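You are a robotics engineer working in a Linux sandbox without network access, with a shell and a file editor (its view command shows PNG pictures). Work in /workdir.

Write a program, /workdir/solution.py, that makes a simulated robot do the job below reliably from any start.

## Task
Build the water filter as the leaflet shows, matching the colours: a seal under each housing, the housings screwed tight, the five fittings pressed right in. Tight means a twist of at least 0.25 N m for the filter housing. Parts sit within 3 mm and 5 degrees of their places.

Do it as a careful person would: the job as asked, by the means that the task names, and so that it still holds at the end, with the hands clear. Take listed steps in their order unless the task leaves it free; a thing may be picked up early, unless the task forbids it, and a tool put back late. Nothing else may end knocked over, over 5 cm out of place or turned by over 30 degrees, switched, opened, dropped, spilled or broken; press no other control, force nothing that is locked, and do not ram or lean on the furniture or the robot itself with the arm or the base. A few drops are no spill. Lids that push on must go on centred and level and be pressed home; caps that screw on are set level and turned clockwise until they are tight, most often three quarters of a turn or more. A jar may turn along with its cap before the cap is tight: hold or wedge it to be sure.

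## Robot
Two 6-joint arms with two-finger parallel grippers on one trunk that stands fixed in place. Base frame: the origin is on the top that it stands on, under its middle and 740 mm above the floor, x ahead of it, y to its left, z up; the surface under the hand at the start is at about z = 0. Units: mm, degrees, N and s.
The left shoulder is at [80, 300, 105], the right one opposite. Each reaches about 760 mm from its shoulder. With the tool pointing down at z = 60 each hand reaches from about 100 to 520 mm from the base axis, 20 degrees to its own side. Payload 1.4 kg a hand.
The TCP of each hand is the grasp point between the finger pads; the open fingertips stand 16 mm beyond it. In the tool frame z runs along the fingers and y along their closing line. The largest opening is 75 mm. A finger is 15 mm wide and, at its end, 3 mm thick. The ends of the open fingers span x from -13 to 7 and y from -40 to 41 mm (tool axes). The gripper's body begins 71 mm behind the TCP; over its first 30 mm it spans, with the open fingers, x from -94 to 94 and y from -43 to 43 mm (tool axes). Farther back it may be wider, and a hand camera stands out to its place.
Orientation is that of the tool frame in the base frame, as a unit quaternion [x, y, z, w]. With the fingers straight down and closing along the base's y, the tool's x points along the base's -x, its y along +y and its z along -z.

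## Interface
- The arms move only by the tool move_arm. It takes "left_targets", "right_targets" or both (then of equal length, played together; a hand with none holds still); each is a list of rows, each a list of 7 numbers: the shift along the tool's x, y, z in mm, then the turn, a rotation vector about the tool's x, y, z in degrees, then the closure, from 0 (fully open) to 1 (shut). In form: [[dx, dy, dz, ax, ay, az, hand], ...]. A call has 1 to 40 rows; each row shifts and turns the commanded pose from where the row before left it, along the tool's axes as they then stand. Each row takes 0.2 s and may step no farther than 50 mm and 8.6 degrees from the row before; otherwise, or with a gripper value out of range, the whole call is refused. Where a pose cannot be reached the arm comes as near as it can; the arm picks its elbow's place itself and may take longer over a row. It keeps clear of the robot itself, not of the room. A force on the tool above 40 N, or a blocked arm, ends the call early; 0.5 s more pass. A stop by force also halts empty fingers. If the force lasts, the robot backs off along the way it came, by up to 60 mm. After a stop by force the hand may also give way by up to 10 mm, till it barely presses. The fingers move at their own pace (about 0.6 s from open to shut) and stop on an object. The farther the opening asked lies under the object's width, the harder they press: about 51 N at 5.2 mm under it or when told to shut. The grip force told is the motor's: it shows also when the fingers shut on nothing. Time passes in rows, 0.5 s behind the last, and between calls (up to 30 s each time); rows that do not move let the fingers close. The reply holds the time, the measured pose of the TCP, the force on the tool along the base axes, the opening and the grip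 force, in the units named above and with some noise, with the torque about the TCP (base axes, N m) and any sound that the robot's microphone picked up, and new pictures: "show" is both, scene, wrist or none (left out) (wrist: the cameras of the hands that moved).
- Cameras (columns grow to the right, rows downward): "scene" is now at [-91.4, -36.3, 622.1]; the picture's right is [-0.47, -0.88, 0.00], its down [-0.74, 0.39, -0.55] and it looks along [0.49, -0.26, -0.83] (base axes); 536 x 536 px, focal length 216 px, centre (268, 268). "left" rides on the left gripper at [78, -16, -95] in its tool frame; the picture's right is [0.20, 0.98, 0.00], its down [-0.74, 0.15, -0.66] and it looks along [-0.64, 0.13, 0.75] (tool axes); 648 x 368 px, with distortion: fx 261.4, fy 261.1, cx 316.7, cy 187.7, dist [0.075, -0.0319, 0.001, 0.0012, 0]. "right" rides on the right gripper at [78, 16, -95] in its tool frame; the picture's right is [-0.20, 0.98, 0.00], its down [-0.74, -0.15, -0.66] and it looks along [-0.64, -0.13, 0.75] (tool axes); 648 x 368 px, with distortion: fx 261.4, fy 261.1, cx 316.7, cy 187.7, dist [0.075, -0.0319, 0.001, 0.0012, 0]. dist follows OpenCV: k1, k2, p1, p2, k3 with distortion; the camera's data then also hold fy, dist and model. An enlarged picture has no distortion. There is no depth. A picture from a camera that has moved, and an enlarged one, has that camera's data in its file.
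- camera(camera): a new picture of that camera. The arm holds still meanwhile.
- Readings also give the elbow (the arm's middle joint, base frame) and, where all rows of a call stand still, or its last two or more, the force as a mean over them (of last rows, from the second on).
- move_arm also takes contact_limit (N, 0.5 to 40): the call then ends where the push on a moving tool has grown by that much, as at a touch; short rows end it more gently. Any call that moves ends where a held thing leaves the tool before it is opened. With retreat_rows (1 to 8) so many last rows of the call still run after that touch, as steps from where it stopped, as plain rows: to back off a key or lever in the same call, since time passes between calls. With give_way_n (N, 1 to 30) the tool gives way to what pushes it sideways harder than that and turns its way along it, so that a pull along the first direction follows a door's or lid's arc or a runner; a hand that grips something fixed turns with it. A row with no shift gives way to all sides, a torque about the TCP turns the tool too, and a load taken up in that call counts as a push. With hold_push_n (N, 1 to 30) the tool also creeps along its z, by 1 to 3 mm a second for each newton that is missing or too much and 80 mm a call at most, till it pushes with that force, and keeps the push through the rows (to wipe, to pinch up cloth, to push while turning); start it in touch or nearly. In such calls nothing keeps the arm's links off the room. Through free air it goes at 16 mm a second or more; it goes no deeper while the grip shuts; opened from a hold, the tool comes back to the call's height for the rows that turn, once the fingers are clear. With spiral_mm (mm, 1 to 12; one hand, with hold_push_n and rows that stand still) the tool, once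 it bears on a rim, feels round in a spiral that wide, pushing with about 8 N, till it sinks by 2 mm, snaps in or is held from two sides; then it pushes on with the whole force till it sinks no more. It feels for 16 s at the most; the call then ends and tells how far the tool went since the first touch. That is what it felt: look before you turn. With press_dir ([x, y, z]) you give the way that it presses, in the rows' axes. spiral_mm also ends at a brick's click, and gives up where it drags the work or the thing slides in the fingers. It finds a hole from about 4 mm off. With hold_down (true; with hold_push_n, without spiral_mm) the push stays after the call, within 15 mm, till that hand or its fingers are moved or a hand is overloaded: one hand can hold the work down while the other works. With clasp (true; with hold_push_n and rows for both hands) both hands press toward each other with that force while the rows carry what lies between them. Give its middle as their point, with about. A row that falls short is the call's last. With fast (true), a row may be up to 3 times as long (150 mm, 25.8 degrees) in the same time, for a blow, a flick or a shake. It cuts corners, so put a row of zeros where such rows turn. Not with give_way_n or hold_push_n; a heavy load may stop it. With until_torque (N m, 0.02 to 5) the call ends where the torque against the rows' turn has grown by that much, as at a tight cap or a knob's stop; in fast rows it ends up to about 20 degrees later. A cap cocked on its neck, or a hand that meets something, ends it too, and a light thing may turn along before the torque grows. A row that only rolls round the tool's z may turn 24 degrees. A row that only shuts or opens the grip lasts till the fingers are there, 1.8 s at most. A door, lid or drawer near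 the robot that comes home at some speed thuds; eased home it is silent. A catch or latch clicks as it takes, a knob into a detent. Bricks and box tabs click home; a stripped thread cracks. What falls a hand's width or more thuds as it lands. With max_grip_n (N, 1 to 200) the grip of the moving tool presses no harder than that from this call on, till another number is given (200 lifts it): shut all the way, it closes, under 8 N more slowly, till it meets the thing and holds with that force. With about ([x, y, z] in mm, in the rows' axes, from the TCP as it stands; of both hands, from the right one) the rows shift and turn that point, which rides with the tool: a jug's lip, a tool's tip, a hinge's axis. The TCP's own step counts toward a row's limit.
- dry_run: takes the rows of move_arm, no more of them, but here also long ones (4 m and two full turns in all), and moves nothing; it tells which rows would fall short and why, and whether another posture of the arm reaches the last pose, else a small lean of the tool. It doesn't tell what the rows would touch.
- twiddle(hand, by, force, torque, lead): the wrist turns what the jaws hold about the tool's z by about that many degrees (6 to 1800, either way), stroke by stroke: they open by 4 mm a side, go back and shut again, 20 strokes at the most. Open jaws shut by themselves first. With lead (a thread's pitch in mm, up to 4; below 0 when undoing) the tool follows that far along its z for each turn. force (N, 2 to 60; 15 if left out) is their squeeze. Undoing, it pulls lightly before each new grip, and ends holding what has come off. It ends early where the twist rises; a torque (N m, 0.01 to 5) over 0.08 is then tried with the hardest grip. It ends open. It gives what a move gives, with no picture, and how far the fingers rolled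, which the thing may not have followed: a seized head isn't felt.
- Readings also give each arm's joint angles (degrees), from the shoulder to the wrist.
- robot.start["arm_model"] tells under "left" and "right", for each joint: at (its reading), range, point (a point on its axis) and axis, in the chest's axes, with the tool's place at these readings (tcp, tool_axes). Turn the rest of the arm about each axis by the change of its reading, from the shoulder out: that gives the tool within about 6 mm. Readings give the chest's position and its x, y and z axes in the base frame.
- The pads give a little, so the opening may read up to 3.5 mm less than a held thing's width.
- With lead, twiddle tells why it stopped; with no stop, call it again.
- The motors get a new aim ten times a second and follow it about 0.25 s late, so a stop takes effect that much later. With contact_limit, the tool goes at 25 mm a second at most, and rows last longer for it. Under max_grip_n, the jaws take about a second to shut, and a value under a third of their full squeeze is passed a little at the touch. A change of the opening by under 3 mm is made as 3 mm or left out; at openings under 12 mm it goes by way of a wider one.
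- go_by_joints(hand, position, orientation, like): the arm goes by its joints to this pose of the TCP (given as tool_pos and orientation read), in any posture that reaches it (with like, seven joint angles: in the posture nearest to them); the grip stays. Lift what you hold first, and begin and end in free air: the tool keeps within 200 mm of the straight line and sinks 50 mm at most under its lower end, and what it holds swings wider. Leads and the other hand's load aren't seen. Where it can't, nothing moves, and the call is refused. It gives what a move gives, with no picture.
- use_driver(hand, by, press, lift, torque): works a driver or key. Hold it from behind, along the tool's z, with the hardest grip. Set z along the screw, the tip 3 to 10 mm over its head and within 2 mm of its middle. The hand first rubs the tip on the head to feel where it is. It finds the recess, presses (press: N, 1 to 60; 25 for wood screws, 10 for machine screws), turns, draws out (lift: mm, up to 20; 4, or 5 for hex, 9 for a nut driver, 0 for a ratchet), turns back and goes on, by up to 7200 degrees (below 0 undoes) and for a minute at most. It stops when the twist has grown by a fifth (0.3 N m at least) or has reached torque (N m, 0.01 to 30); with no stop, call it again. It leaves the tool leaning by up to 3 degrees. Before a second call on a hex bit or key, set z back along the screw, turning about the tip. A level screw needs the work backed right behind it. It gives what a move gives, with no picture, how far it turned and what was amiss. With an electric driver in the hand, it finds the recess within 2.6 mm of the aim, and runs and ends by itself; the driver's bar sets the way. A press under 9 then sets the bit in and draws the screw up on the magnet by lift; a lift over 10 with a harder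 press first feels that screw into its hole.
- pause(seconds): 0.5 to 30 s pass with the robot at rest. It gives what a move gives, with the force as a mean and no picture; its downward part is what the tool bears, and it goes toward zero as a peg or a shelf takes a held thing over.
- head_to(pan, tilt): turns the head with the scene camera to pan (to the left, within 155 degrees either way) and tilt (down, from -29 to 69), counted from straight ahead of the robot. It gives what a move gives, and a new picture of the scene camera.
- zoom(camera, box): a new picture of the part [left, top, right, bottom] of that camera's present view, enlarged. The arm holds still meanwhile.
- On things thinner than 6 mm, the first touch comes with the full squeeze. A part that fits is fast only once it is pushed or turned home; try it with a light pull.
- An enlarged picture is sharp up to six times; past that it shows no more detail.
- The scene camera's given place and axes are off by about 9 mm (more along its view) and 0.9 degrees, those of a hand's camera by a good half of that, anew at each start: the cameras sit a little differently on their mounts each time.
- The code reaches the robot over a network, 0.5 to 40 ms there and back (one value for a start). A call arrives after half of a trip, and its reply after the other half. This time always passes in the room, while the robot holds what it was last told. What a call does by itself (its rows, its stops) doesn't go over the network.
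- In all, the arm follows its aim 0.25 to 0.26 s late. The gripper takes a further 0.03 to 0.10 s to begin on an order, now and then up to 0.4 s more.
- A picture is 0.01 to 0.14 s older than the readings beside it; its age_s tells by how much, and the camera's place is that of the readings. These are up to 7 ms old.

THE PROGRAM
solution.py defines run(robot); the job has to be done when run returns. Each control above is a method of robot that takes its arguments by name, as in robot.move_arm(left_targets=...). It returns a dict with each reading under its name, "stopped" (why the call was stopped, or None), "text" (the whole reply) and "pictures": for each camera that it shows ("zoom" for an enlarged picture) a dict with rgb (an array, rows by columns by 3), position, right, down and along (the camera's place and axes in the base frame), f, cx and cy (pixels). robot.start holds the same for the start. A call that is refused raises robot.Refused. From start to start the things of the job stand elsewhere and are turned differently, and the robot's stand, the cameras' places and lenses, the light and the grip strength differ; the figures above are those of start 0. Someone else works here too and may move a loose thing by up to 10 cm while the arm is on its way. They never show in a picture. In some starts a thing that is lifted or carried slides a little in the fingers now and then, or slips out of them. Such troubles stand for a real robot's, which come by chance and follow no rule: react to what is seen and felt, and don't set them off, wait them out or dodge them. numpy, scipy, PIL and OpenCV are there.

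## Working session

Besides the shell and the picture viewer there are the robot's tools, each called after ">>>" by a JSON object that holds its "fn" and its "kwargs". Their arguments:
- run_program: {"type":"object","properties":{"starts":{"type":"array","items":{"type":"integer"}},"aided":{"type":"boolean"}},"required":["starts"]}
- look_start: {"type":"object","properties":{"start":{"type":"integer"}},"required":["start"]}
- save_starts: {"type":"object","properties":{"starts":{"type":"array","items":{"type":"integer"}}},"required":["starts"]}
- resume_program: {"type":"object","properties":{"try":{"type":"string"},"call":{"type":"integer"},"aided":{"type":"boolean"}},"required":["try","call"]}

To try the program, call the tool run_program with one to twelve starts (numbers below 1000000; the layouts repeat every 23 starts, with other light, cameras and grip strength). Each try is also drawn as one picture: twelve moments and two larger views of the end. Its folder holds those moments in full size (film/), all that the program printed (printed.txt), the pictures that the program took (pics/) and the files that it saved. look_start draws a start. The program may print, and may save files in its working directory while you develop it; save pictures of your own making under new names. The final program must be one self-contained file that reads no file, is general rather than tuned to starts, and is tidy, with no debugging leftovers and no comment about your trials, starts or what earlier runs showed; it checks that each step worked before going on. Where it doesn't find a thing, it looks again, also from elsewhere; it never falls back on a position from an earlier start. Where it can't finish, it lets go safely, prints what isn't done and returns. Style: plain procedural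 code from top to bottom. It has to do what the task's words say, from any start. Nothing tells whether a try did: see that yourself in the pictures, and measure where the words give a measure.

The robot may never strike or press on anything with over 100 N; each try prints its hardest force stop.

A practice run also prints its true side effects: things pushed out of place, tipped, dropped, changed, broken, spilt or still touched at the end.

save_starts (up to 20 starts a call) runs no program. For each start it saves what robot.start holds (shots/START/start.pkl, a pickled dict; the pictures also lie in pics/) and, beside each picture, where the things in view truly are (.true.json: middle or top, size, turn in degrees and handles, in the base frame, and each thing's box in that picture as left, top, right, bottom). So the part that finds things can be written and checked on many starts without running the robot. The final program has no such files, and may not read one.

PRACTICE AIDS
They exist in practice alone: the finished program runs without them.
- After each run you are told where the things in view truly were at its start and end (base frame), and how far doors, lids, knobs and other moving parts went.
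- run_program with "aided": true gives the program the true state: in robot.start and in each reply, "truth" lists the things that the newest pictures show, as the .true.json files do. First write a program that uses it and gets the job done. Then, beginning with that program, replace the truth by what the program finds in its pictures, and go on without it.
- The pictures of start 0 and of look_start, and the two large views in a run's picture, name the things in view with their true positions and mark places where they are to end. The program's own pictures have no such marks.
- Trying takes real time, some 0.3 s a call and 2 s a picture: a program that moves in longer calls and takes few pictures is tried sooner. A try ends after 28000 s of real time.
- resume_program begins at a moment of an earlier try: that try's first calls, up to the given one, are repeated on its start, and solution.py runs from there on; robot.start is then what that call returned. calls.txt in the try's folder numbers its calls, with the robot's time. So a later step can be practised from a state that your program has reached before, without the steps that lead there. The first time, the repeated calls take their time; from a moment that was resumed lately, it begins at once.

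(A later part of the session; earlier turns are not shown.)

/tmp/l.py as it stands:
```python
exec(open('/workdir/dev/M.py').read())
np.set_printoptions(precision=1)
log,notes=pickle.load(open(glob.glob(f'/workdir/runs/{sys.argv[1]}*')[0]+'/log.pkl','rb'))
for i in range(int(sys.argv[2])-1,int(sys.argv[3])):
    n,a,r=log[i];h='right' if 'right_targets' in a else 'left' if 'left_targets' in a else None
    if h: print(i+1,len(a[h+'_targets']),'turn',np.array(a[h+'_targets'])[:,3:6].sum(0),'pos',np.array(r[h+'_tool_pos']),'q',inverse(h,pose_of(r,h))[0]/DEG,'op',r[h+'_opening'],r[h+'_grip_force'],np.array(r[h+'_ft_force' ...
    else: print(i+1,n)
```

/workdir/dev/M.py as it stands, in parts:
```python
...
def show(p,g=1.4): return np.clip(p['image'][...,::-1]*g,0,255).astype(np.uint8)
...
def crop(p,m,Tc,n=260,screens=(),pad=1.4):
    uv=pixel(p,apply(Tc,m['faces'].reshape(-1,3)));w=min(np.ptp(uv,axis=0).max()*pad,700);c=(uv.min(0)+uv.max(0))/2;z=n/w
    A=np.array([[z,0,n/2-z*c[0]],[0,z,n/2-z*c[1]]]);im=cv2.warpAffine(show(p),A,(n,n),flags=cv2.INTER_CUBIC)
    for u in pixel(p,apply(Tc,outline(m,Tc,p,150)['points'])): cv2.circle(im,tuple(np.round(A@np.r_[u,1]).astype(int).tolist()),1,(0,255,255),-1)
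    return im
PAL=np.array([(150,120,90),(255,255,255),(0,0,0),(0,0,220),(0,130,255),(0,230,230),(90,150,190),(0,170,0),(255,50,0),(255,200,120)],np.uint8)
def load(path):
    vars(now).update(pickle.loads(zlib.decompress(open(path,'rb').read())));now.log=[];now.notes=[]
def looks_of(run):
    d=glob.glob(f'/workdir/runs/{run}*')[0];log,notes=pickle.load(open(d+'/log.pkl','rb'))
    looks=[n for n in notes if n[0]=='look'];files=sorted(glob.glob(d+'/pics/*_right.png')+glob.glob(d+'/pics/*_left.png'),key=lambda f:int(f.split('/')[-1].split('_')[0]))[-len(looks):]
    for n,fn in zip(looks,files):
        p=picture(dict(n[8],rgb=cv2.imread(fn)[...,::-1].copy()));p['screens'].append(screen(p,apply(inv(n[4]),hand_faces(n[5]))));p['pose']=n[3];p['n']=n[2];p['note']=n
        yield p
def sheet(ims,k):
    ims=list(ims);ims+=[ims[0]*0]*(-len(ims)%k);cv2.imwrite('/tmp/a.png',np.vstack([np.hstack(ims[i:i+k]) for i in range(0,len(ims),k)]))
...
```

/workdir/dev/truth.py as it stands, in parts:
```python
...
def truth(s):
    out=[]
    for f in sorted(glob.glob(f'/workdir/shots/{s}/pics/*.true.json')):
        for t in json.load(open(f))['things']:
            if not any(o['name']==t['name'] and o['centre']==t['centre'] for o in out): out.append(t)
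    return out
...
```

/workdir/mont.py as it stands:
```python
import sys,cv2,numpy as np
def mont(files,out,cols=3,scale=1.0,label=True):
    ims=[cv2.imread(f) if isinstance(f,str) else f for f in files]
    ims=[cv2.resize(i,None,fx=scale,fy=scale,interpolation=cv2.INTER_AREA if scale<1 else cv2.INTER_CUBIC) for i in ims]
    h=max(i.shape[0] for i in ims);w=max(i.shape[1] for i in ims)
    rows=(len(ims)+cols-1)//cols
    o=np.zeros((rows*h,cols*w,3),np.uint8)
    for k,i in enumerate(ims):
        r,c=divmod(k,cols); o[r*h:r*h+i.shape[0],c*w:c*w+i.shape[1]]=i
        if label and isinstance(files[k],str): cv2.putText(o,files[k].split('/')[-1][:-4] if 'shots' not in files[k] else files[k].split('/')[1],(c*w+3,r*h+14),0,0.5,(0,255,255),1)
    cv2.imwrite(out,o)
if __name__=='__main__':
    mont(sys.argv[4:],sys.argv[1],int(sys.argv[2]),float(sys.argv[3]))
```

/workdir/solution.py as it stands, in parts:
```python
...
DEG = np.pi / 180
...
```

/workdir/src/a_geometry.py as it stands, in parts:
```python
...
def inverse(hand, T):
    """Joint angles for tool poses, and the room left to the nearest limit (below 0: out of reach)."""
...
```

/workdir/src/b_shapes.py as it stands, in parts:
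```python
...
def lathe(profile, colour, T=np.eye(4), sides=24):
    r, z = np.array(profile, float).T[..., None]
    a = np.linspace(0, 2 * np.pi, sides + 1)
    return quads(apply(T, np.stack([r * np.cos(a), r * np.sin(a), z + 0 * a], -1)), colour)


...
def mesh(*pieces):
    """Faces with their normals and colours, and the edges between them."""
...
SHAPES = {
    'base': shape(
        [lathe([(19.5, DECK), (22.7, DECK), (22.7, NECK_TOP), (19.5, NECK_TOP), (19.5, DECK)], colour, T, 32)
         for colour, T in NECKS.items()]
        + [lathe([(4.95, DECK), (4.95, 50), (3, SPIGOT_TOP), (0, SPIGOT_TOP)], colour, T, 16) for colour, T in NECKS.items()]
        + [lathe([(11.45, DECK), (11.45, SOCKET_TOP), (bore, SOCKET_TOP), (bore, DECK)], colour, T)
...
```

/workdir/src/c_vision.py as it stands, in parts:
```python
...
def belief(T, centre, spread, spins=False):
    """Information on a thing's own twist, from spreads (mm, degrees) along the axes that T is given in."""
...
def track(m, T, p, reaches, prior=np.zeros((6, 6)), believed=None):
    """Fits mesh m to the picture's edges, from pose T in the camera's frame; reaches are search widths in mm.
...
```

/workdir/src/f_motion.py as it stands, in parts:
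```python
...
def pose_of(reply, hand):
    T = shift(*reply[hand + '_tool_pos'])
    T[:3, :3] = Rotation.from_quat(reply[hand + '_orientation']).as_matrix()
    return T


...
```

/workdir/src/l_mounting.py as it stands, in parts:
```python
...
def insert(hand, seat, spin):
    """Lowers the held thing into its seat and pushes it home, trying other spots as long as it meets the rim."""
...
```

View /tmp/a.png

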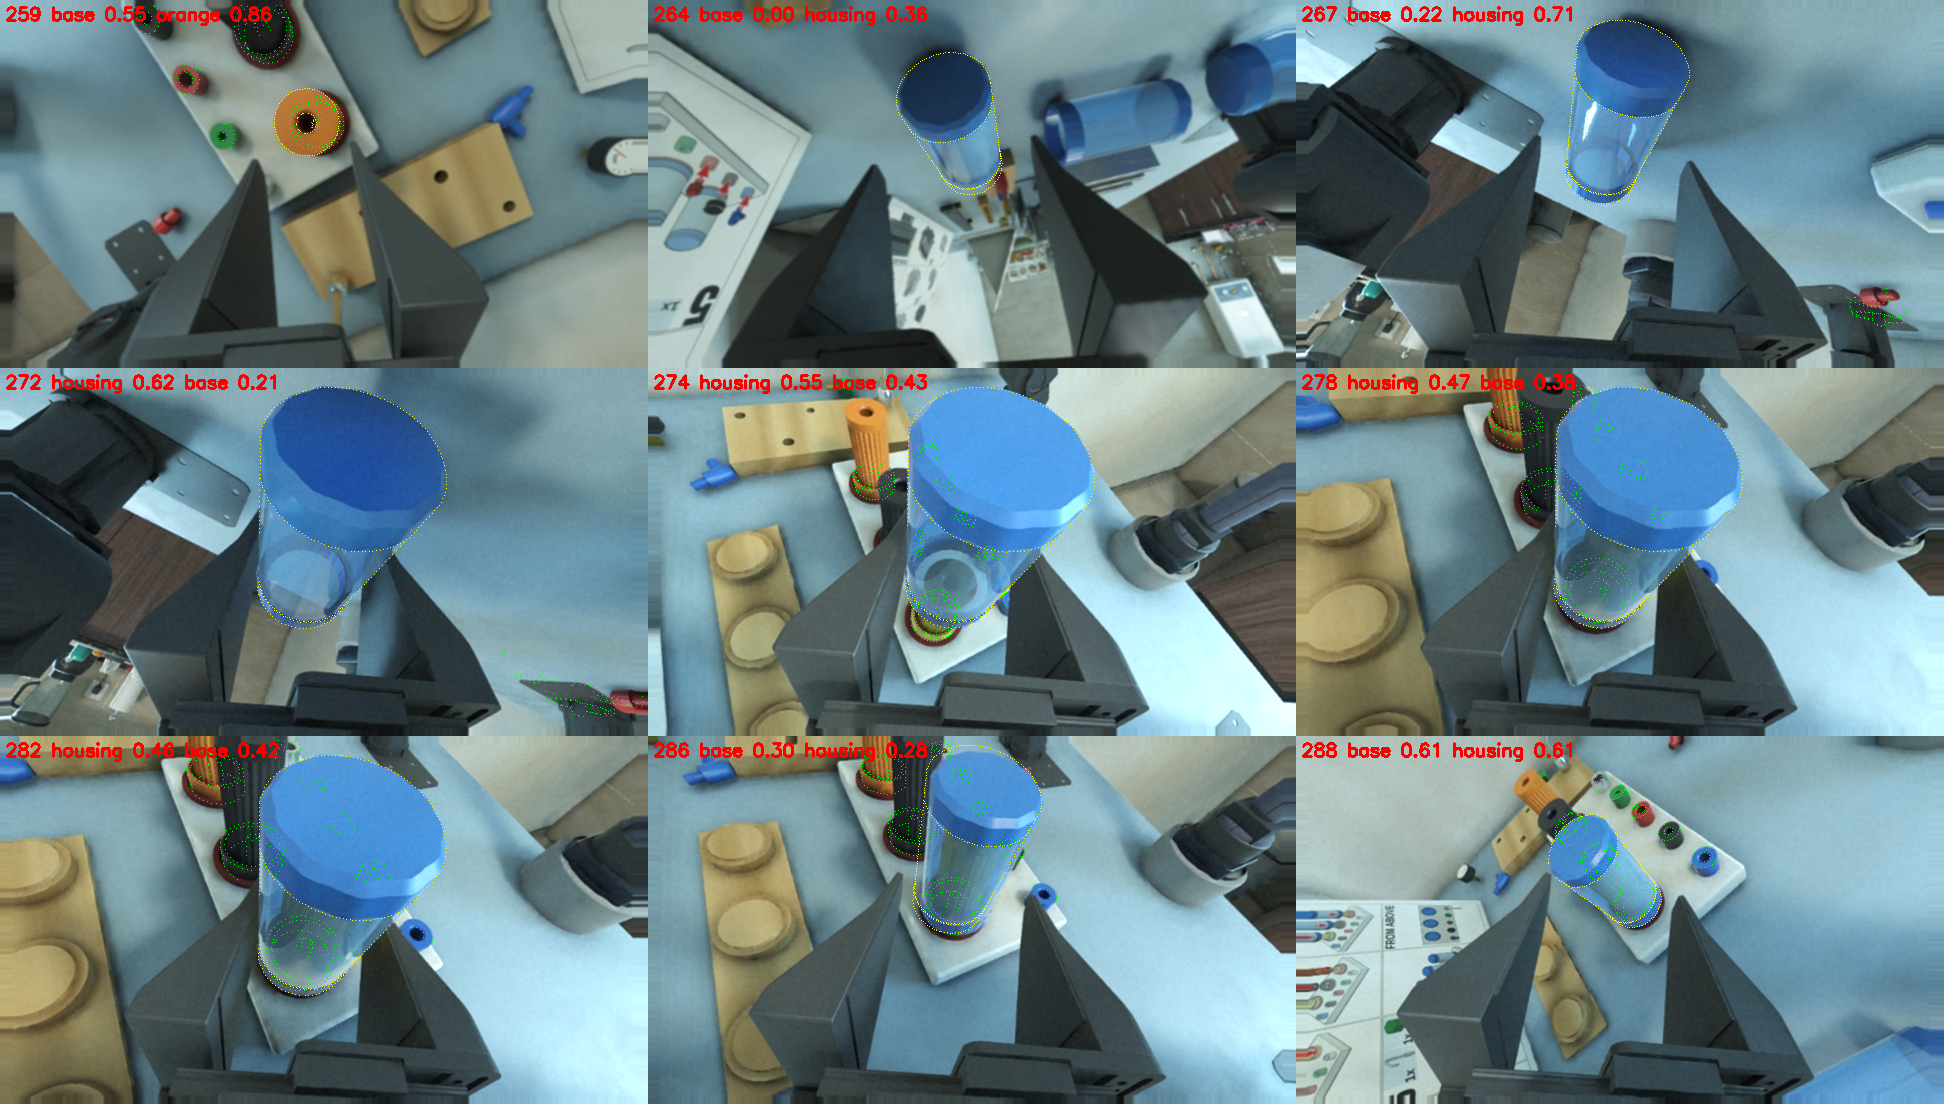

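```bash
cd /workdir && python dev/fits.py 028_start7 479 528; python /tmp/l.py 028_start7 476 484; python /tmp/l.py 028_start7 513 519
```

```text
476 25 turn [-34.8 -68.1 -98.5] pos [ 303.1 -304.8  521.5] q [ -1.1 -29.4 -20.6  49.    0.7  -3. ] op 70.0 0.1 [-0.3  2.8 -0.5] [0.03, 0.06, -0.04]  []
477 1 turn [0. 0. 0.] pos [299.9 298.4 523.2] q [ -0.9 -30.8 -18.8  47.3   1.   -1. ] op 74.5 0.1 [ 0.4  0.4 -0.3] [0.02, 0.01, 0.02]  []
478 21 turn [-16.1  91.7   1.6] pos [299.8 162.5  69. ] q [-31.7  15.7  10.3  69.5  10.4 -28.6] op 74.5 0.0 [-0.6 -0.6  0.8] [-0.01, 0.06, 0.04]  []
479 camera
480 14 turn [ 4.6 -2.7  0.9] pos [295.4 169.2  61.1] q [-29.9  10.2  18.   62.3   7.8 -24.9] op 74.5 0.1 [-2.7  0.8  1.5] [0.01, 0.09, 0.03]  []
481 15 turn [-0. -0.  0.] pos [296.9 174.5  21.9] q [-28.9  13.   24.1  53.6   7.7 -24.2] op 74.5 0.1 [ 0.8 -1.9  6.2] [-0.12, 0.1, 0.03]  []
482 1 turn [0. 0. 0.] pos [297.6 175.1  20.5] q [-28.8  12.9  24.4  53.    7.7 -23.6] op 54.2 36.7 [-0.9 -1.5  4.8] [0.02, -0.08, 0.01]  []
483 9 turn [ 0.4 -1.  -0.2] pos [299.2 175.1  42.3] q [-28.7  11.3  21.1  57.8   7.8 -23.6] op 54.2 35.9 [ 0.2 -1.  -2.5] [-0.05, -0.09, 0.05]  []
484 camera
513 21 turn [14.1 64.7 -1.9] pos [165.1  97.2  76.3] q [-65.9 -28.9  49.6  41.3  14.6 -42.8] op 75.0 0.1 [ 0.1 -1.2  1.3] [0.03, 0.07, 0.02]  []
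514 camera
515 17 turn [ 6.5 -1.7 -3.3] pos [169.4  99.2  66.4] q [-60.9 -34.3  56.5  33.8   8.9 -40.3] op 75.0 0.0 [-0.9  0.7  1.1] [0.05, 0.01, 0.05]  []
516 19 turn [-0.  -0.1  0.1] pos [183.   84.8  32.5] q [-58.5 -25.5  60.2  21.6   6.8 -38.1] op 75.0 0.1 [-7.7  5.8 14.5] [0.66, -0.12, 0.42]  []
517 1 turn [0. 0. 0.] pos [185.   85.3  31.5] q [-58.6 -25.3  60.3  21.2   7.5 -38. ] op 55.2 36.1 [-5.3  4.3 10.5] [0.25, -0.01, 0.14]  []
518 10 turn [ 0.6 -0.9 -0.1] pos [187.5  84.1  51.7] q [-58.  -26.9  56.5  26.2   7.1 -37.6] op 55.2 35.8 [-0.8 -1.  -2.3] [-0.04, 0.03, 0.02]  []
519 camera
```

View /tmp/a.png

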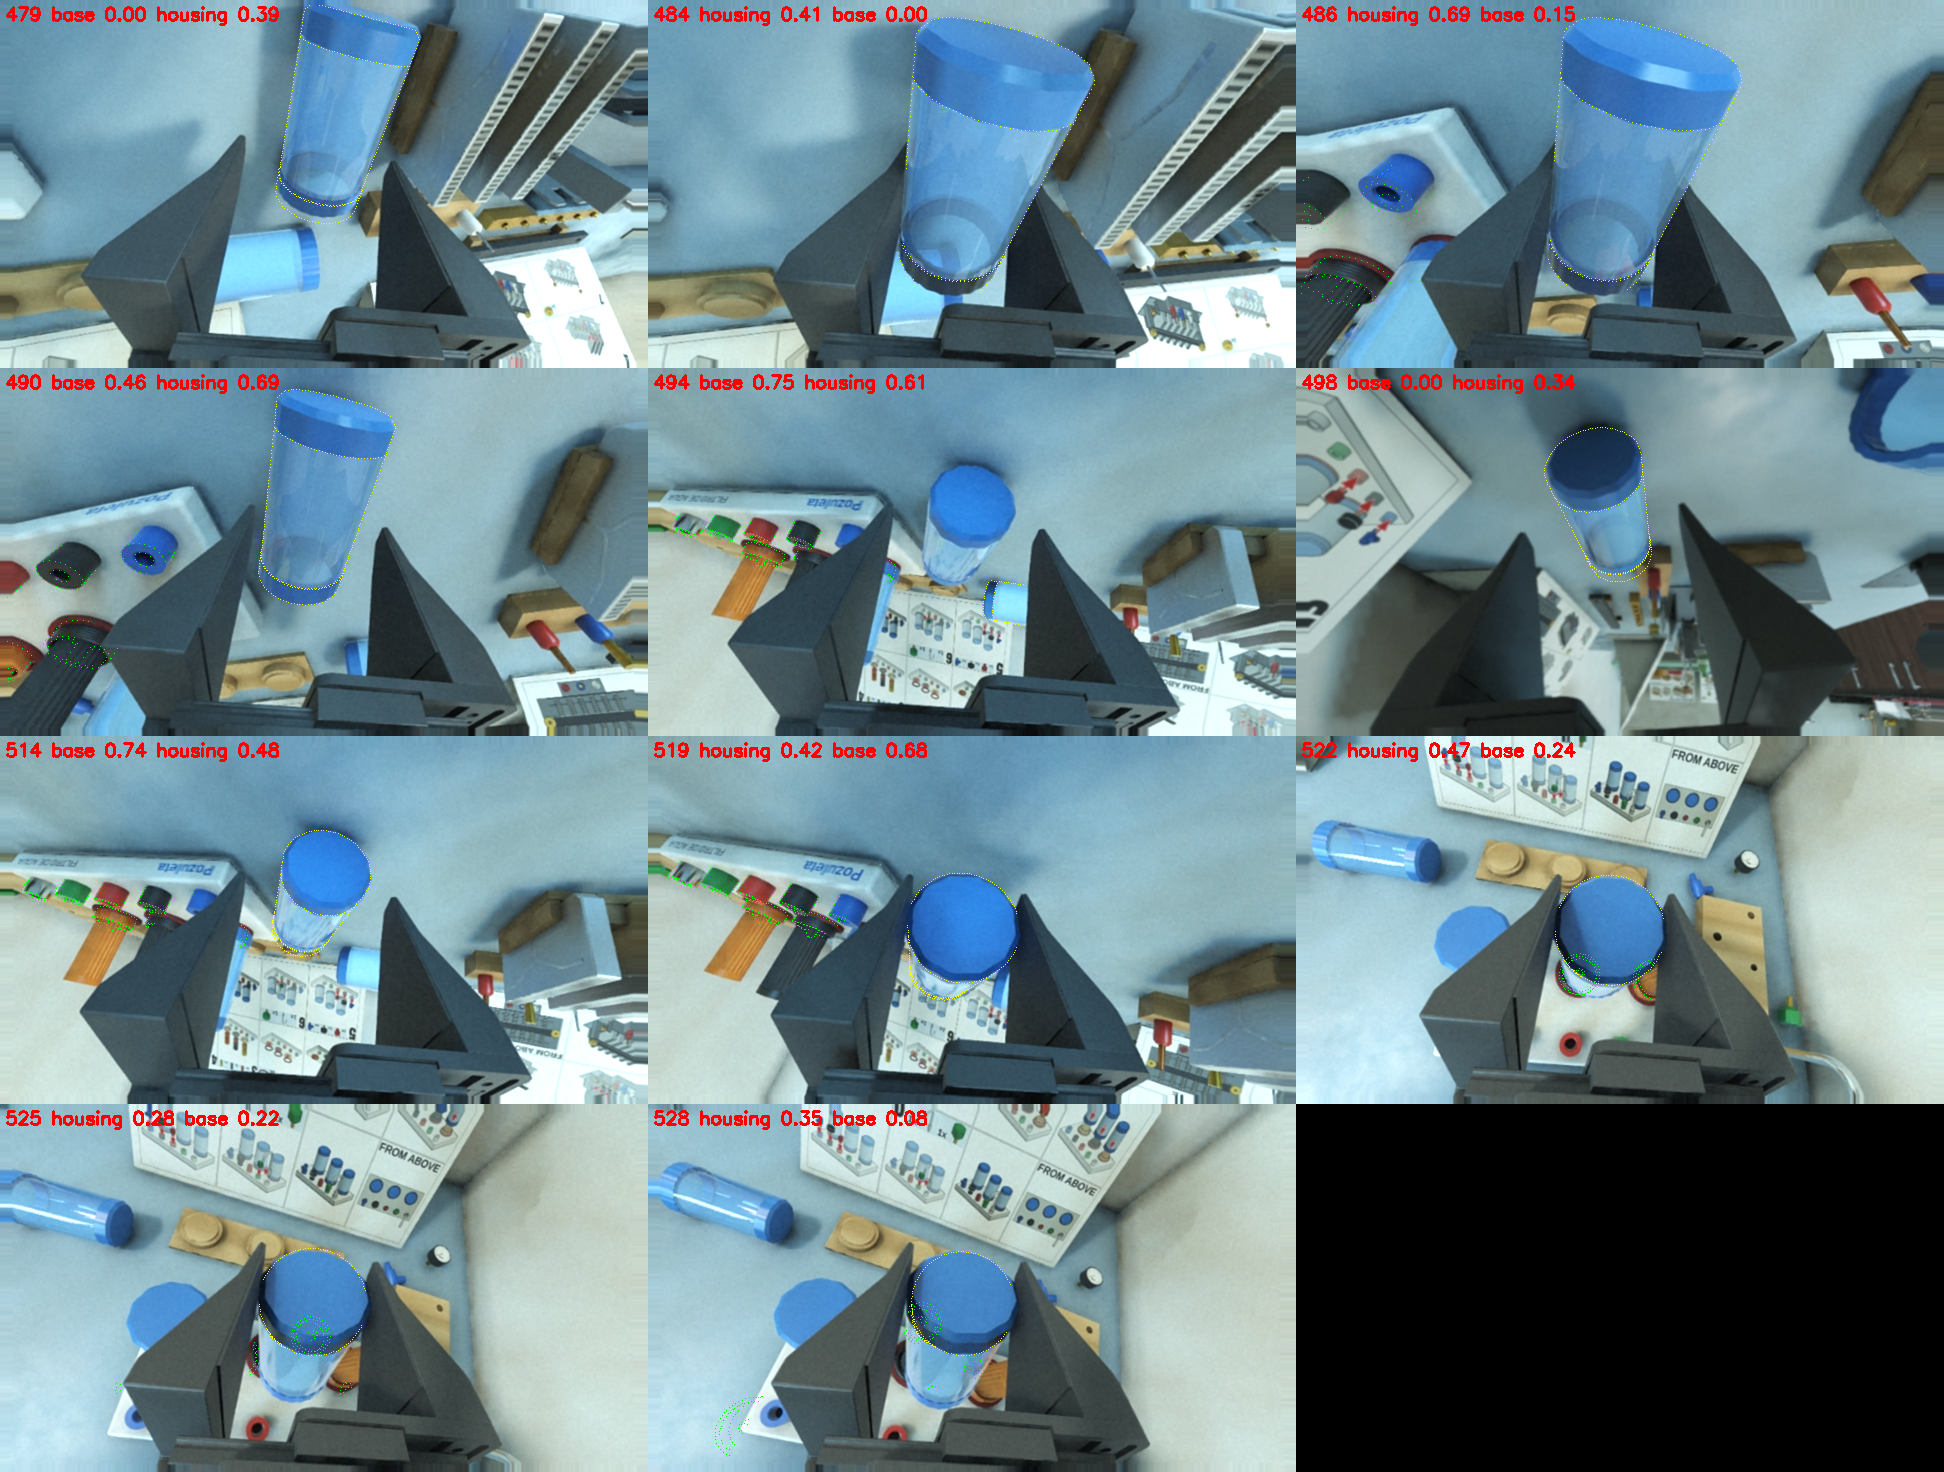

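```bash
cd /workdir && cat > /tmp/x.py <<'E'
exec(open('/workdir/dev/M.py').read())
np.set_printoptions(precision=1)
log,notes=pickle.load(open('/workdir/runs/028_start7/log.pkl','rb'))
for i in list(range(288,304))+[350,400,470,475,476]:
    n,a,r=log[i]
    print(i+1,n,list(a)[:1],inverse('left',pose_of(r,'left'))[0]/DEG if 'left_tool_pos' in r else '', (r.get('stopped') or '')[:30])
print(log[362][2]['text'])
E
python /tmp/x.py; python /tmp/l.py 028_start7 351 364;  python /tmp/l.py 028_start7 466 472; cat runs/028_start7/printed.txt | tail -30
```

```text
289 move_arm ['left_targets'] [ -0.5 -30.5 -20.4  47.8   0.3  -1. ] 
290 move_arm ['right_targets'] [ -0.5 -30.5 -20.3  47.6   0.3  -1. ] 
291 move_arm ['right_targets'] [ -0.6 -30.5 -20.4  47.7   0.6  -1. ] 
292 move_arm ['right_targets'] [ -0.2 -30.5 -20.5  47.7   0.   -1. ] 
293 camera ['camera']  
294 move_arm ['right_targets'] [ -0.5 -30.4 -20.6  47.8   0.5  -1. ] 
295 move_arm ['right_targets'] [ -0.5 -30.5 -20.5  47.7   0.5  -1. ] 
296 move_arm ['right_targets'] [ -0.5 -30.4 -20.6  47.7   0.5  -1. ] 
297 move_arm ['right_targets'] [ -0.8 -30.3 -20.7  47.8   0.7  -1. ] stopped in row 7 (right hand):
298 move_arm ['right_targets'] [ -0.8 -30.3 -20.7  47.8   0.7  -1. ] 
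299 move_arm ['right_targets'] [ -0.8 -30.3 -20.7  47.8   0.7  -1. ] 
300 move_arm ['right_targets'] [ -0.5 -30.3 -20.7  47.8   0.4  -1.1] 
301 move_arm ['right_targets'] [ -0.8 -30.4 -20.4  47.6   0.7  -1.1] stopped in row 8 (right hand):
302 move_arm ['right_targets'] [ -0.8 -30.4 -20.4  47.6   0.7  -1.1] 
303 move_arm ['right_targets'] [ -0.8 -30.5 -20.3  47.6   0.7  -1.1] 
304 move_arm ['right_targets'] [ -0.8 -30.5 -20.3  47.5   0.7  -1.1] 
351 move_arm ['right_targets'] [ -0.2 -30.4 -20.1  47.6   0.2  -1.1] 
401 camera ['camera']  
471 move_arm ['right_targets'] [ -0.6 -30.8 -18.9  47.4   0.6  -1.1] 
476 move_arm ['right_targets'] [ -0.9 -30.8 -18.9  47.4   1.1  -1.1] 
477 move_arm ['left_targets'] [ -0.9 -30.8 -18.8  47.3   1.   -1. ] 
time_s: 787.3
left_tool_pos: [298.3, 300.0, 527.6]
left_orientation: [-0.007, 0.689, -0.006, 0.725]
left_ft_force: [0.3, -3.3, 1.5]
left_wrist_torque: [0.0, 0.0, 0.09]
left_opening: 65.5
left_grip_force: 0.0
left_joint angles: [-0.1, -30.5, 0.0, 70.1, 47.5, 90.1, 1.1]
left_elbow: [-54.0, 299.8, 332.0]
right_tool_pos: [328.6, 2.7, 112.3]
right_orientation: [-0.648, 0.758, 0.049, 0.064]
right_ft_force: [-3.9, -2.9, -3.2]
right_wrist_torque: [0.0, -0.03, -0.05]
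right_opening: 11.2
right_grip_force: 0.2
right_joint angles: [49.8, 31.1, 0.0, 66.9, 73.8, 85.6, -31.0]
right_elbow: [161.0, -181.1, 331.0]
right joints allow a turn about the tool's z of: [150.0, -80.0]
chest position: [-0.0, 0.1, 105.1]
chest axes: [[1.0, 0.0, 0.0], [0.0, 1.0, 0.0], [0.0, 0.0, 1.0]]
head pan, tilt: [-15.1, 56.1]
stopped in row 32 (right hand): the held thing left the tool; the commanded pose is now the measured one
351 1 turn [0. 0. 0.] pos [316.5 -29.6 114.4] q [  52.7   19.6   -6.2   76.1    1.1 -100.1] op 70.2 0.1 [1.4 1.6 1.4] [-0.02, -0.01, -0.06]  []
352 7 turn [ 0.8  1.  -7.1] pos [318.6 -32.7 115.3] q [  52.    18.1   -4.4   75.8    0.9 -108.2] op 70.2 0.1 [1.9 3.4 1. ] [-0.03, 0.06, -0.02]  []
353 1 turn [0. 0. 0.] pos [319.3 -31.8 115.5] q [  52.    18.    -4.3   75.5    0.9 -108.3] op 55.0 21.2 [1.4 2.9 1.2] [0.03, -0.01, -0.03]  []
354 40 turn [ -1.2  -2.5 104.2] pos [324.5 -28.9 113. ] q [ 46.9  32.7 -25.2  80.6   0.9 -13.4] op 54.5 19.3 [-2.8 -4.7  0.8] [0.06, 0.23, 0.5]  []
355 40 turn [  2.2  -1.3 113.5] pos [327.6 -26.  113.4] q [ 45.9  32.9 -25.7  79.8   1.1  -5.6] op 54.2 21.4 [-1.1 -2.1  0.5] [0.11, -0.05, -0.2] row 5 (right hand): the torque grew by  []
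356 1 turn [0. 0. 0.] pos [327.3 -26.5 113.4] q [ 45.9  32.8 -25.6  79.8   1.1  -6.1] op 70.2 0.0 [-1.  -1.4 -1.3] [0.01, 0.01, -0.05]  []
357 27 turn [   0.7    1.6 -108. ] pos [320.9 -33.2 116.2] q [  51.9   18.3   -4.8   76.     0.4 -108.5] op 70.2 0.0 [1.7 3.3 1.3] [-0.01, 0.04, 0.01]  []
358 1 turn [0. 0. 0.] pos [321.3 -32.6 116.7] q [  51.9   18.    -4.4   75.5    0.4 -108.5] op 54.8 21.5 [2.1 4.7 2.2] [-0.33, 0.21, -0.06]  []
359 40 turn [ -0.9  -3.5 104.2] pos [320.4 -31.5 116.5] q [  52.1   18.6   -5.2   76.3    0.5 -108.2] op 55.0 21.6 [0.9 1.4 1.3] [0.16, -0.07, 0.03] row 5 (right hand): the torque grew by  []
360 1 turn [0. 0. 0.] pos [320.7 -32.  116.4] q [  52.    18.6   -5.3   76.3    0.6 -108.2] op 70.0 0.0 [0.7 0.3 0.4] [-0.02, -0.02, -0.04]  []
361 5 turn [ 1.3 -0.5  0.7] pos [317.7 -30.7 114.8] q [  52.4   18.5   -4.8   75.9    0.8 -107.5] op 70.0 0.2 [2.3 2.2 2.2] [-0.07, -0.03, 0.03]  []
362 1 turn [0. 0. 0.] pos [316.9 -29.7 114.7] q [  52.4   18.3   -4.5   75.6    1.2 -107.5] op 55.0 20.9 [3.5 2.8 2.2] [-0.38, 0.29, -0.04]  []
363 40 turn [ -1.4  -1.6 107.6] pos [328.6   2.7 112.3] q [ 49.8  31.2 -23.3  74.    4.3 -30.9] op 11.2 0.2 [-3.9 -2.9 -3.2] [0.0, -0.03, -0.05] row 32 (right hand): the held thing lef []
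364 1 turn [0. 0. 0.] pos [327.2   4.  112.3] q [ 49.9  31.1 -23.2  73.8   4.9 -30.9] op 69.8 0.1 [-1.9 -1.8 -1. ] [0.02, -0.02, -0.04]  []
466 1 turn [0. 0. 0.] pos [326.6   3.4 117. ] q [ 49.6  31.5 -24.9  75.2   4.7 -26.7] op 70.0 0.0 [1.  0.7 0. ] [0.01, -0.02, 0.0]  []
467 24 turn [  0.6   7.8 -91. ] pos [319.  -36.5 122.7] q [  51.7   16.8   -4.2   77.4   -0.2 -115.5] op 70.0 0.1 [1.3 2.6 1.4] [-0.01, 0.05, -0.01]  []
468 1 turn [0. 0. 0.] pos [320.4 -33.1 122.1] q [  51.7   16.7   -4.    76.4    0.2 -116.1] op 54.8 21.7 [ 1.2  1.8 -0.6] [0.26, -0.05, 0.03]  []
469 40 turn [ -0.5  -3.9 104.2] pos [308.1 -53.9 120.5] q [ 47.5  32.6 -25.3  88.2  -0.3 -20.9] op 54.0 19.9 [-1.1 -3.2  2.8] [0.24, -0.04, 0.7]  []
470 40 turn [  2.1  -1.4 116.6] pos [305.9 -23.7 119.4] q [40.  20.9 -8.3 77.   3.3 87.2] op 54.8 23.6 [0.2 6.4 2.7] [0.19, -0.21, 0.68]  []
471 9 turn [-1.7  1.9 19.1] pos [307.9 -15.4 119.9] q [ 40.9  17.6  -3.8  74.3   3.7 108.1] op 54.0 19.3 [ 3.4  7.5 -2.7] [-0.17, 0.34, 0.76]  []
472 1 turn [0. 0. 0.] pos [313.  -29.  122.9] q [ 39.9  16.7  -3.8  76.2   1.6 111.5] op 70.0 0.0 [1.7 2.1 1.3] [0.09, 0.02, 0.07]  []
Setback: the right arm was stopped: stopped in row 1 (right hand): the held thing left the tool; the commanded pose is now the measured one
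Setback: the right arm was stopped: stopped in row 5 (right hand): the held thing left the tool; the commanded pose is now the measured one
Setback: the seal has slipped out
Setback: the seal has slipped out
Setback: the housing is no longer where it was
Setback: the housing is not tight
Not done: housing
Not done: housing
Not done: bung
Not done: gauge
Not done: elbow
Not done: spout
Not done: knob
 calls 550 cpu 39
```

```bash
cd /workdir && cat > /tmp/x.py <<'E'
exec(open('/workdir/dev/M.py').read())
ims=[]
for p in looks_of('028_start7'):
    if p['n'] in (264,278,479,484,498,514,519,525,286):
        ims+=[np.hstack([show(p,1.2),PAL[p['label']]])[::1,::1]]
sheet([cv2.resize(i,None,fx=.5,fy=.5,interpolation=cv2.INTER_AREA) for i in ims],3)
E
python /tmp/x.py
```

```text
(no output)
```

View /tmp/a.png

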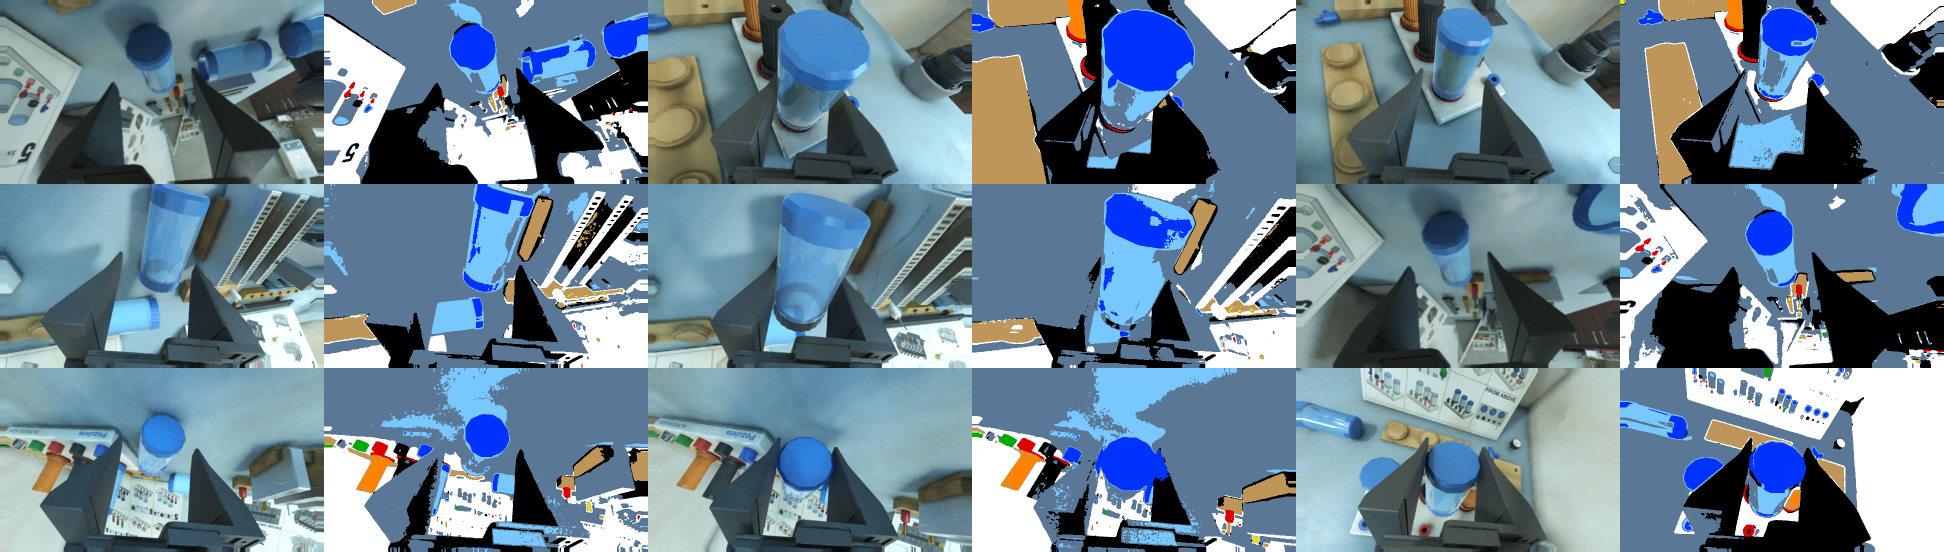

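```bash
cd /workdir && cp -r src /tmp/src_old3 && python - <<'E'
import json,glob
f=sorted(glob.glob('shots/7/pics/*scene.true.json')+glob.glob('shots/1/pics/*scene.true.json'))[0]
d=json.load(open(f))
for t in (d if isinstance(d,list) else d[list(d)[0]]): print({k:v for k,v in t.items() if k!='box'})
E
cat dev/truth.py | head -30; cat /tmp/t10.py
```

```text
import json,glob
def truth(s):
    out=[]
    for f in sorted(glob.glob(f'/workdir/shots/{s}/pics/*.true.json')):
        for t in json.load(open(f))['things']:
            if not any(o['name']==t['name'] and o['centre']==t['centre'] for o in out): out.append(t)
    return out
if __name__=='__main__':
  for s in range(23):
    T=truth(s);o=f'{s:2d} '
    for n,k in [('filter base','B'),('inlet elbow','E'),('drain bung','b'),('tap knob','K'),('gauge','G'),('swan spout','S'),('filter housing','H'),('cartridge','C')]:
        for t in T:
            if n in t['name']: o+='%s(%d,%d%s) '%(k,t['centre'][0],t['centre'][1],',%d'%t['yaw'] if k=='B' or (k=='H' and t['tilt']==90) else '')
    print(o)
# planning statistics on truth layouts
exec(open('dev/M.py').read());exec(open('dev/fake.py').read());cv2.setNumThreads(1)
def seat_for(kind, colour=None):
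    if kind in SOCKETS: return SimpleNamespace(pose=SOCKETS[kind][0] @ shift(0, 0, SOCKET_TOP - 15), rise=24, short=1.5)
    rise, short = {'seal': (28, 10), 'housing': (104, 10)}.get(kind, (32, 0))
    return SimpleNamespace(pose=NECKS[colour] @ shift(0, 0, DECK), rise=rise, short=short)
print({k:len(v) for k,v in GRASPS.items()})
def lean(g): return '%d/w%d/o%d'%(np.degrees(np.arctan2(g.tool[2,0],-g.tool[2,2])),g.width,g.opening)
for d,w,tr,D in pickle.load(open(f'/tmp/world{sys.argv[1]}.pkl','rb')):
    fake_world(w);out=d[-8:]+': ';t0=time.time()
    R=[t for t in now.things if t.kind=='rack'][0];R.pose=levelled(R.pose)
    if R.pose[0,0]<0: R.pose=R.pose@turn(2,np.pi)
    now.things.append(SimpleNamespace(kind='spout',pose=R.pose@shift(-83.5,-29.7,8.5)@turn(2,-90*DEG)@turn(0,3*DEG),seat=None))
    now.things=[t for t in now.things if t.kind!='board' or size(t.pose[:2,3]-R.pose[:2,3])>60]
    tall=now.fields[0][2]==0;tall[CELLS[:,0,0]>740]=0;n,gr,st,_=cv2.connectedComponentsWithStats(tall.astype(np.uint8));new=CELLS[...,0]>740
    for k in range(1,n):
        i,j=np.nonzero(gr==k);front=j[i<i.min()+12];new[i.min():,front.min():front.max()+1]=1
    now.fields[0]=(450,.6,cv2.distanceTransform(1-new.astype(np.uint8),cv2.DIST_L2,5)*CELL);now.wall-=3
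    for t in now.things: t.trouble=dict(left=0,right=0)
    far=sorted(NECKS,key=lambda c:-min(size((now.base@NECKS[c])[:2,3]-(60,y)) for y in(-300,300)))
    for kind,col in [('seal',c) for c in far]+[(c,c) for c in far]+[('housing',c) for c in far]+[(k,None) for k in('bung','gauge','elbow','spout','knob')]:
        ts=[t for t in now.things if t.kind==kind and not t.seat];seat=seat_for(kind,col)
        if not ts:
            out+=f'{kind[:3]}:missing ';now.things.append(SimpleNamespace(kind=kind,pose=now.base@seat.pose,seat=seat));continue
        pl=plan_fetch(ts,seat)
        if pl and pl.cost<3 and kind not in SOCKETS: t=pl.thing
        elif pl is None:
            t=ts[0];out+=f'{kind[:3]}:NONE(pick %.0f seat %.0f) '%(min(rate_picks(h,t,t.pose,GRASPS[kind]).min() for h in SIDE),min(rate_seats(h,t,seat,GRASPS[kind]).min() for h in SIDE))
        else: t=pl.thing;out+=f'{kind[:3]}:{pl.cost:.0f}{pl.hand[0]}{"*" if pl.place is not None else ""}{"o"*pl.grasp.odd}'+(f'({lean(pl.grasp)} p{rate_picks(pl.hand,t,t.pose,[pl.grasp]).min():.0f}) ' if pl.cost>14 else ' ')
        t.pose,t.seat=now.base@seat.pose,seat
    print(out,'%.0fs'%(time.time()-t0),flush=True)Traceback (most recent call last):
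  File "<stdin>", line 4, in <module>
TypeError: 'float' object is not iterable
```

```bash
cd /workdir && python - <<'E'
import sys;sys.path.insert(0,'dev')
from truth import truth
for t in truth(7): print({k:v for k,v in t.items() if k not in('box',)})
E
python dev/truth.py
```

```text
{'name': 'filter base', 'centre': [290.0, -123.0, 27.0], 'size': [270.0, 136.0, 53.0], 'yaw': -89.0, 'tilt': 0, 'foot_top_z': [0.0, 53.0]}
{'name': 'seal ring', 'centre': [468.0, 9.0, 19.0], 'size': [58.0, 58.0, 5.0], 'yaw': 90.0, 'tilt': 0, 'foot_top_z': [16.0, 21.0]}
{'name': 'sediment cartridge', 'centre': [151.0, -32.0, 48.0], 'size': [36.0, 36.0, 95.0], 'yaw': -78.0, 'tilt': 0, 'foot_top_z': [0.0, 95.0]}
{'name': 'seal ring', 'centre': [468.0, -78.0, 19.0], 'size': [58.0, 58.0, 5.0], 'yaw': 90.0, 'tilt': 0, 'foot_top_z': [16.0, 21.0]}
{'name': 'carbon cartridge', 'centre': [89.0, -5.0, 48.0], 'size': [36.0, 36.0, 95.0], 'yaw': 149.0, 'tilt': 0, 'foot_top_z': [0.0, 95.0]}
{'name': 'seal ring', 'centre': [469.0, -165.0, 19.0], 'size': [58.0, 58.0, 5.0], 'yaw': 90.0, 'tilt': 0, 'foot_top_z': [16.0, 21.0]}
{'name': 'resin cartridge', 'centre': [330.0, 87.0, 48.0], 'size': [36.0, 36.0, 95.0], 'yaw': 114.0, 'tilt': 0, 'foot_top_z': [0.0, 95.0]}
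{'name': 'filter housing', 'centre': [154.0, 157.0, 28.0], 'size': [57.0, 57.0, 106.0], 'yaw': 16.0, 'tilt': 90, 'foot_top_z': [0.0, 57.0]}
{'name': 'filter housing', 'centre': [292.0, 187.0, 28.0], 'size': [57.0, 57.0, 106.0], 'yaw': 175.0, 'tilt': 90, 'foot_top_z': [0.0, 57.0]}
{'name': 'filter housing', 'centre': [425.0, 132.0, 28.0], 'size': [57.0, 57.0, 106.0], 'yaw': -90.0, 'tilt': 90, 'foot_top_z': [0.0, 57.0]}
{'name': 'inlet elbow', 'centre': [486.0, -290.0, 8.0], 'size': [18.0, 33.0, 41.0], 'yaw': -68.0, 'tilt': 90, 'foot_top_z': [-2.0, 19.0]}
{'name': 'pressure gauge', 'centre': [532.0, -360.0, 19.0], 'size': [34.0, 34.0, 37.0], 'yaw': -109.0, 'tilt': 0, 'foot_top_z': [0.0, 37.0]}
{'name': 'drain bung', 'centre': [126.0, -217.0, 11.0], 'size': [21.0, 21.0, 32.0], 'yaw': 13.0, 'tilt': 90, 'foot_top_z': [0.0, 21.0]}
{'name': 'tap knob', 'centre': [311.0, -418.0, 15.0], 'size': [30.0, 30.0, 38.0], 'yaw': -7.0, 'tilt': 90, 'foot_top_z': [0.0, 30.0]}
{'name': 'swan spout', 'centre': [232.0, -358.0, 75.0], 'size': [20.0, 75.0, 136.0], 'yaw': -92.0, 'tilt': 3, 'foot_top_z': [5.0, 145.0]}
{'name': 'pilot nozzle', 'centre': [398.0, 300.0, 38.0], 'size': [15.0, 15.0, 60.0], 'yaw': 90.0, 'tilt': 0, 'foot_top_z': [8.0, 68.0]}
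 0 B(293,-329,-89) E(468,-449) b(501,-388) K(164,-310) G(588,-579) S(258,-560) H(68,-138,-34) H(285,-32,89) H(495,-49) C(390,-115) C(463,-138) C(214,-130) 
 1 B(293,-115,-90) E(519,-154) b(514,-5) K(623,-351) S(242,-347) H(281,70,170) H(237,186) H(449,120,-97) C(80,-90) C(501,-214) C(510,-76) 
 2 B(293,-315,-90) E(198,-611) b(176,-519) K(433,-598) S(288,-579) H(133,-130,-65) H(286,-32,-10) H(493,-13,9) C(250,-124) C(511,-309) C(515,-100) 
 3 B(293,-165,-90) E(285,-457) b(350,-469) K(396,-312) H(226,73,-140) H(354,91) H(491,158,145) C(160,-147) C(406,-3) C(487,49) 
 4 B(284,-103,89) E(505,-200) b(424,-299) G(431,-371) S(133,-378) H(148,107,104) H(328,110,-114) H(445,140,-94) C(545,181) C(499,-107) C(150,-27) 
 5 B(302,-221,-89) E(362,-510) b(134,-187) K(506,-222) G(485,-396) S(124,-494) H(145,2,-35) H(277,0) H(412,86,-4) C(432,-39) C(500,-153) C(280,93) 
 6 B(300,-82,-92) E(512,-207) b(584,-369) K(487,-332) S(213,-375) H(157,34) H(299,161,63) H(479,109,-146) C(176,-150) C(137,150) C(163,-215) 
 7 B(290,-123,-89) E(486,-290) b(126,-217) K(311,-418) G(532,-360) S(232,-358) H(154,157,16) H(292,187,175) H(425,132,-90) C(151,-32) C(89,-5) C(330,87) 
 8 B(218,-122,100) E(510,-409) b(341,-170) K(425,-421) G(358,-422) S(258,-360) H(197,192,10) H(313,169,-119) H(450,110) C(286,68) C(376,60) C(464,203) 
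 9 B(293,-165,-90) E(207,-339) b(514,-150) K(505,-236) G(493,-314) S(276,-427) H(246,99,23) H(412,10,90) H(428,109) C(502,168) C(478,18) C(135,-63) 
10 B(307,-318,-91) E(362,-621) b(156,-506) K(192,-452) G(536,-610) S(258,-560) H(124,-78,-121) H(295,-21,-12) H(474,-24,-7) C(127,-211) C(190,-273) C(316,-138) 
11 B(273,-119,86) E(392,-412) b(498,-179) K(559,-389) G(500,-272) S(258,-360) H(109,77,64) H(257,160) H(365,129,110) C(141,-137) C(461,101) C(501,-54) 
12 B(298,-150,-93) E(426,-429) b(190,-197) K(503,-179) G(495,-274) H(126,-33,165) H(430,46,95) H(544,155,-162) C(506,73) C(265,59) C(112,-155) 
13 B(215,-94,178) E(322,-409) b(390,-404) K(463,-425) G(173,-274) S(286,-355) H(119,154,-145) H(239,65) H(501,190,22) C(398,71) C(494,102) C(324,68) 
14 B(303,-120,-88) E(167,-295) b(149,-208) K(238,-311) G(147,-42) S(270,-362) H(262,88,-35) H(285,179,174) H(492,95,89) C(511,216) C(398,120) C(101,124) 
15 B(293,-115,-90) E(176,-297) b(185,-122) K(502,-257) G(441,-373) S(231,-377) H(261,174,69) H(373,93,-178) H(489,183,-109) C(165,54) C(105,-11) C(122,-114) 
16 B(299,-102,-87) E(497,-256) b(294,-419) K(466,-409) G(401,-399) S(268,-336) H(170,162,116) H(303,148,-84) H(494,216,32) C(123,-70) C(493,-95) C(440,57) 
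17 B(251,-321,-90) E(435,-609) b(506,-437) K(516,-576) G(58,-428) S(247,-561) H(120,-129,21) H(325,-24) H(406,-29) C(309,-139) C(243,-85) C(486,-28) 
18 B(302,-126,-92) E(388,-415) b(217,-320) G(503,-76) S(296,-357) H(157,98,-3) H(331,147,8) H(471,137,54) C(160,182) C(158,-59) C(158,-141) 
19 B(195,-144,166) E(192,-312) b(509,-362) K(493,-168) G(522,-430) S(240,-365) H(101,103,-11) H(378,93) H(497,187,171) C(176,22) C(387,164) C(300,159) 
20 B(293,-217,-92) E(346,-531) K(457,-506) G(503,-197) S(259,-460) H(102,108,-76) H(335,-11,-12) H(481,42,113) C(223,31) C(155,-246) C(98,-164) 
21 B(287,-206,-87) E(494,-529) b(171,-183) G(505,-295) S(206,-496) H(134,83,51) H(318,25) H(451,25,172) C(106,-177) C(473,-55) C(508,-203) 
22 B(293,-115,-90) E(499,-261) b(494,-111) K(413,-408) G(609,-357) S(258,-360) H(144,61,-22) H(362,106,146) H(475,154,40) C(138,-73) C(512,23) C(273,86) 
```

```bash
cd /workdir && cat > /tmp/x.py <<'E'
exec(open('/workdir/dev/M.py').read())
log,notes=pickle.load(open('/workdir/runs/028_start7/log.pkl','rb'))
F={f[1]:f[3] for f in notes if f[0]=='fit' and f[2]=='seal'}
P=[p for p in looks_of('028_start7') if p['n'] in (65,84,111,121,148,176,82,109,194)]
def ring(a,b,h=5,c=0):
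    pr=[(a,0),(b,0),(b,h),(a,h),(a,0)] if not c else [(a+c,0),(b-c,0),(b,c),(b,h-c),(b-c,h),(a+c,h),(a,h-c),(a,c),(a+c,0)]
    return mesh(lathe(pr,'red',sides=32))
for name,m in dict(now=ring(24.3,29),a=ring(24.0,28.6),b=ring(24.3,28.6),c=ring(23.8,28.8),d=ring(24.3,29,5,1),e=ring(24,28.8,5,1.3),f=ring(23.7,28.5),g=ring(24,28.6,4.4),h=ring(23.5,29,5,1.3)).items():
    o=[]
    for p in P:
        T=p['pose']@F[p['n']]
        S,sc,_=track(m,F[p['n']],p,[3,2,1.5,1,1],belief(T,np.zeros(3),(20,20,20,2,2,90),True))
        o.append(((p['pose']@S)[2,3]-(30 if p['n'] in(82,109,194) else 16),sc))
    o=np.array(o);print(name,o[:,0].round(1),o[:,0].mean().round(1),o[:,1].mean().round(2))
sheet([crop(p,SHAPES['seal'],F[p['n']],420,pad=1.25) for p in P[:8]],4)
E
python /tmp/x.py
```

```text
now [-5.7 -3.5 -5.2 -2.8 -5.  -5.4 -5.2 -3.5 -2.6] -4.3 0.63
a [-3.6 -1.7 -3.3 -0.6 -3.  -3.7 -2.9 -1.6 -0.3] -2.3 0.64
b [-4.3 -0.9 -4.2 -0.7 -4.  -4.4 -3.  -2.4 -0.3] -2.7 0.66
c [-3.8 -2.6 -3.6 -1.8 -3.3 -4.4 -4.5 -2.5 -1.5] -3.1 0.56
d [-4.3 -2.7 -4.1 -1.7 -4.  -4.8 -4.1 -2.8 -1.7] -3.4 0.69
e [-2.9 -1.6 -2.7 -0.3 -2.5 -3.7 -3.3 -1.3 -0.2] -2.1 0.67
f [-2.4 -1.4 -2.2 -0.3 -2.  -3.2 -2.4 -0.9  0.2] -1.6 0.59
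g [-2.9 -0.8 -2.8 -0.1 -2.4 -2.8 -2.2 -1.   0.3] -1.6 0.65
h [-3.7 -2.8 -3.9 -1.4 -4.5 -5.  -4.8 -4.8 -1.1] -3.6 0.64
```

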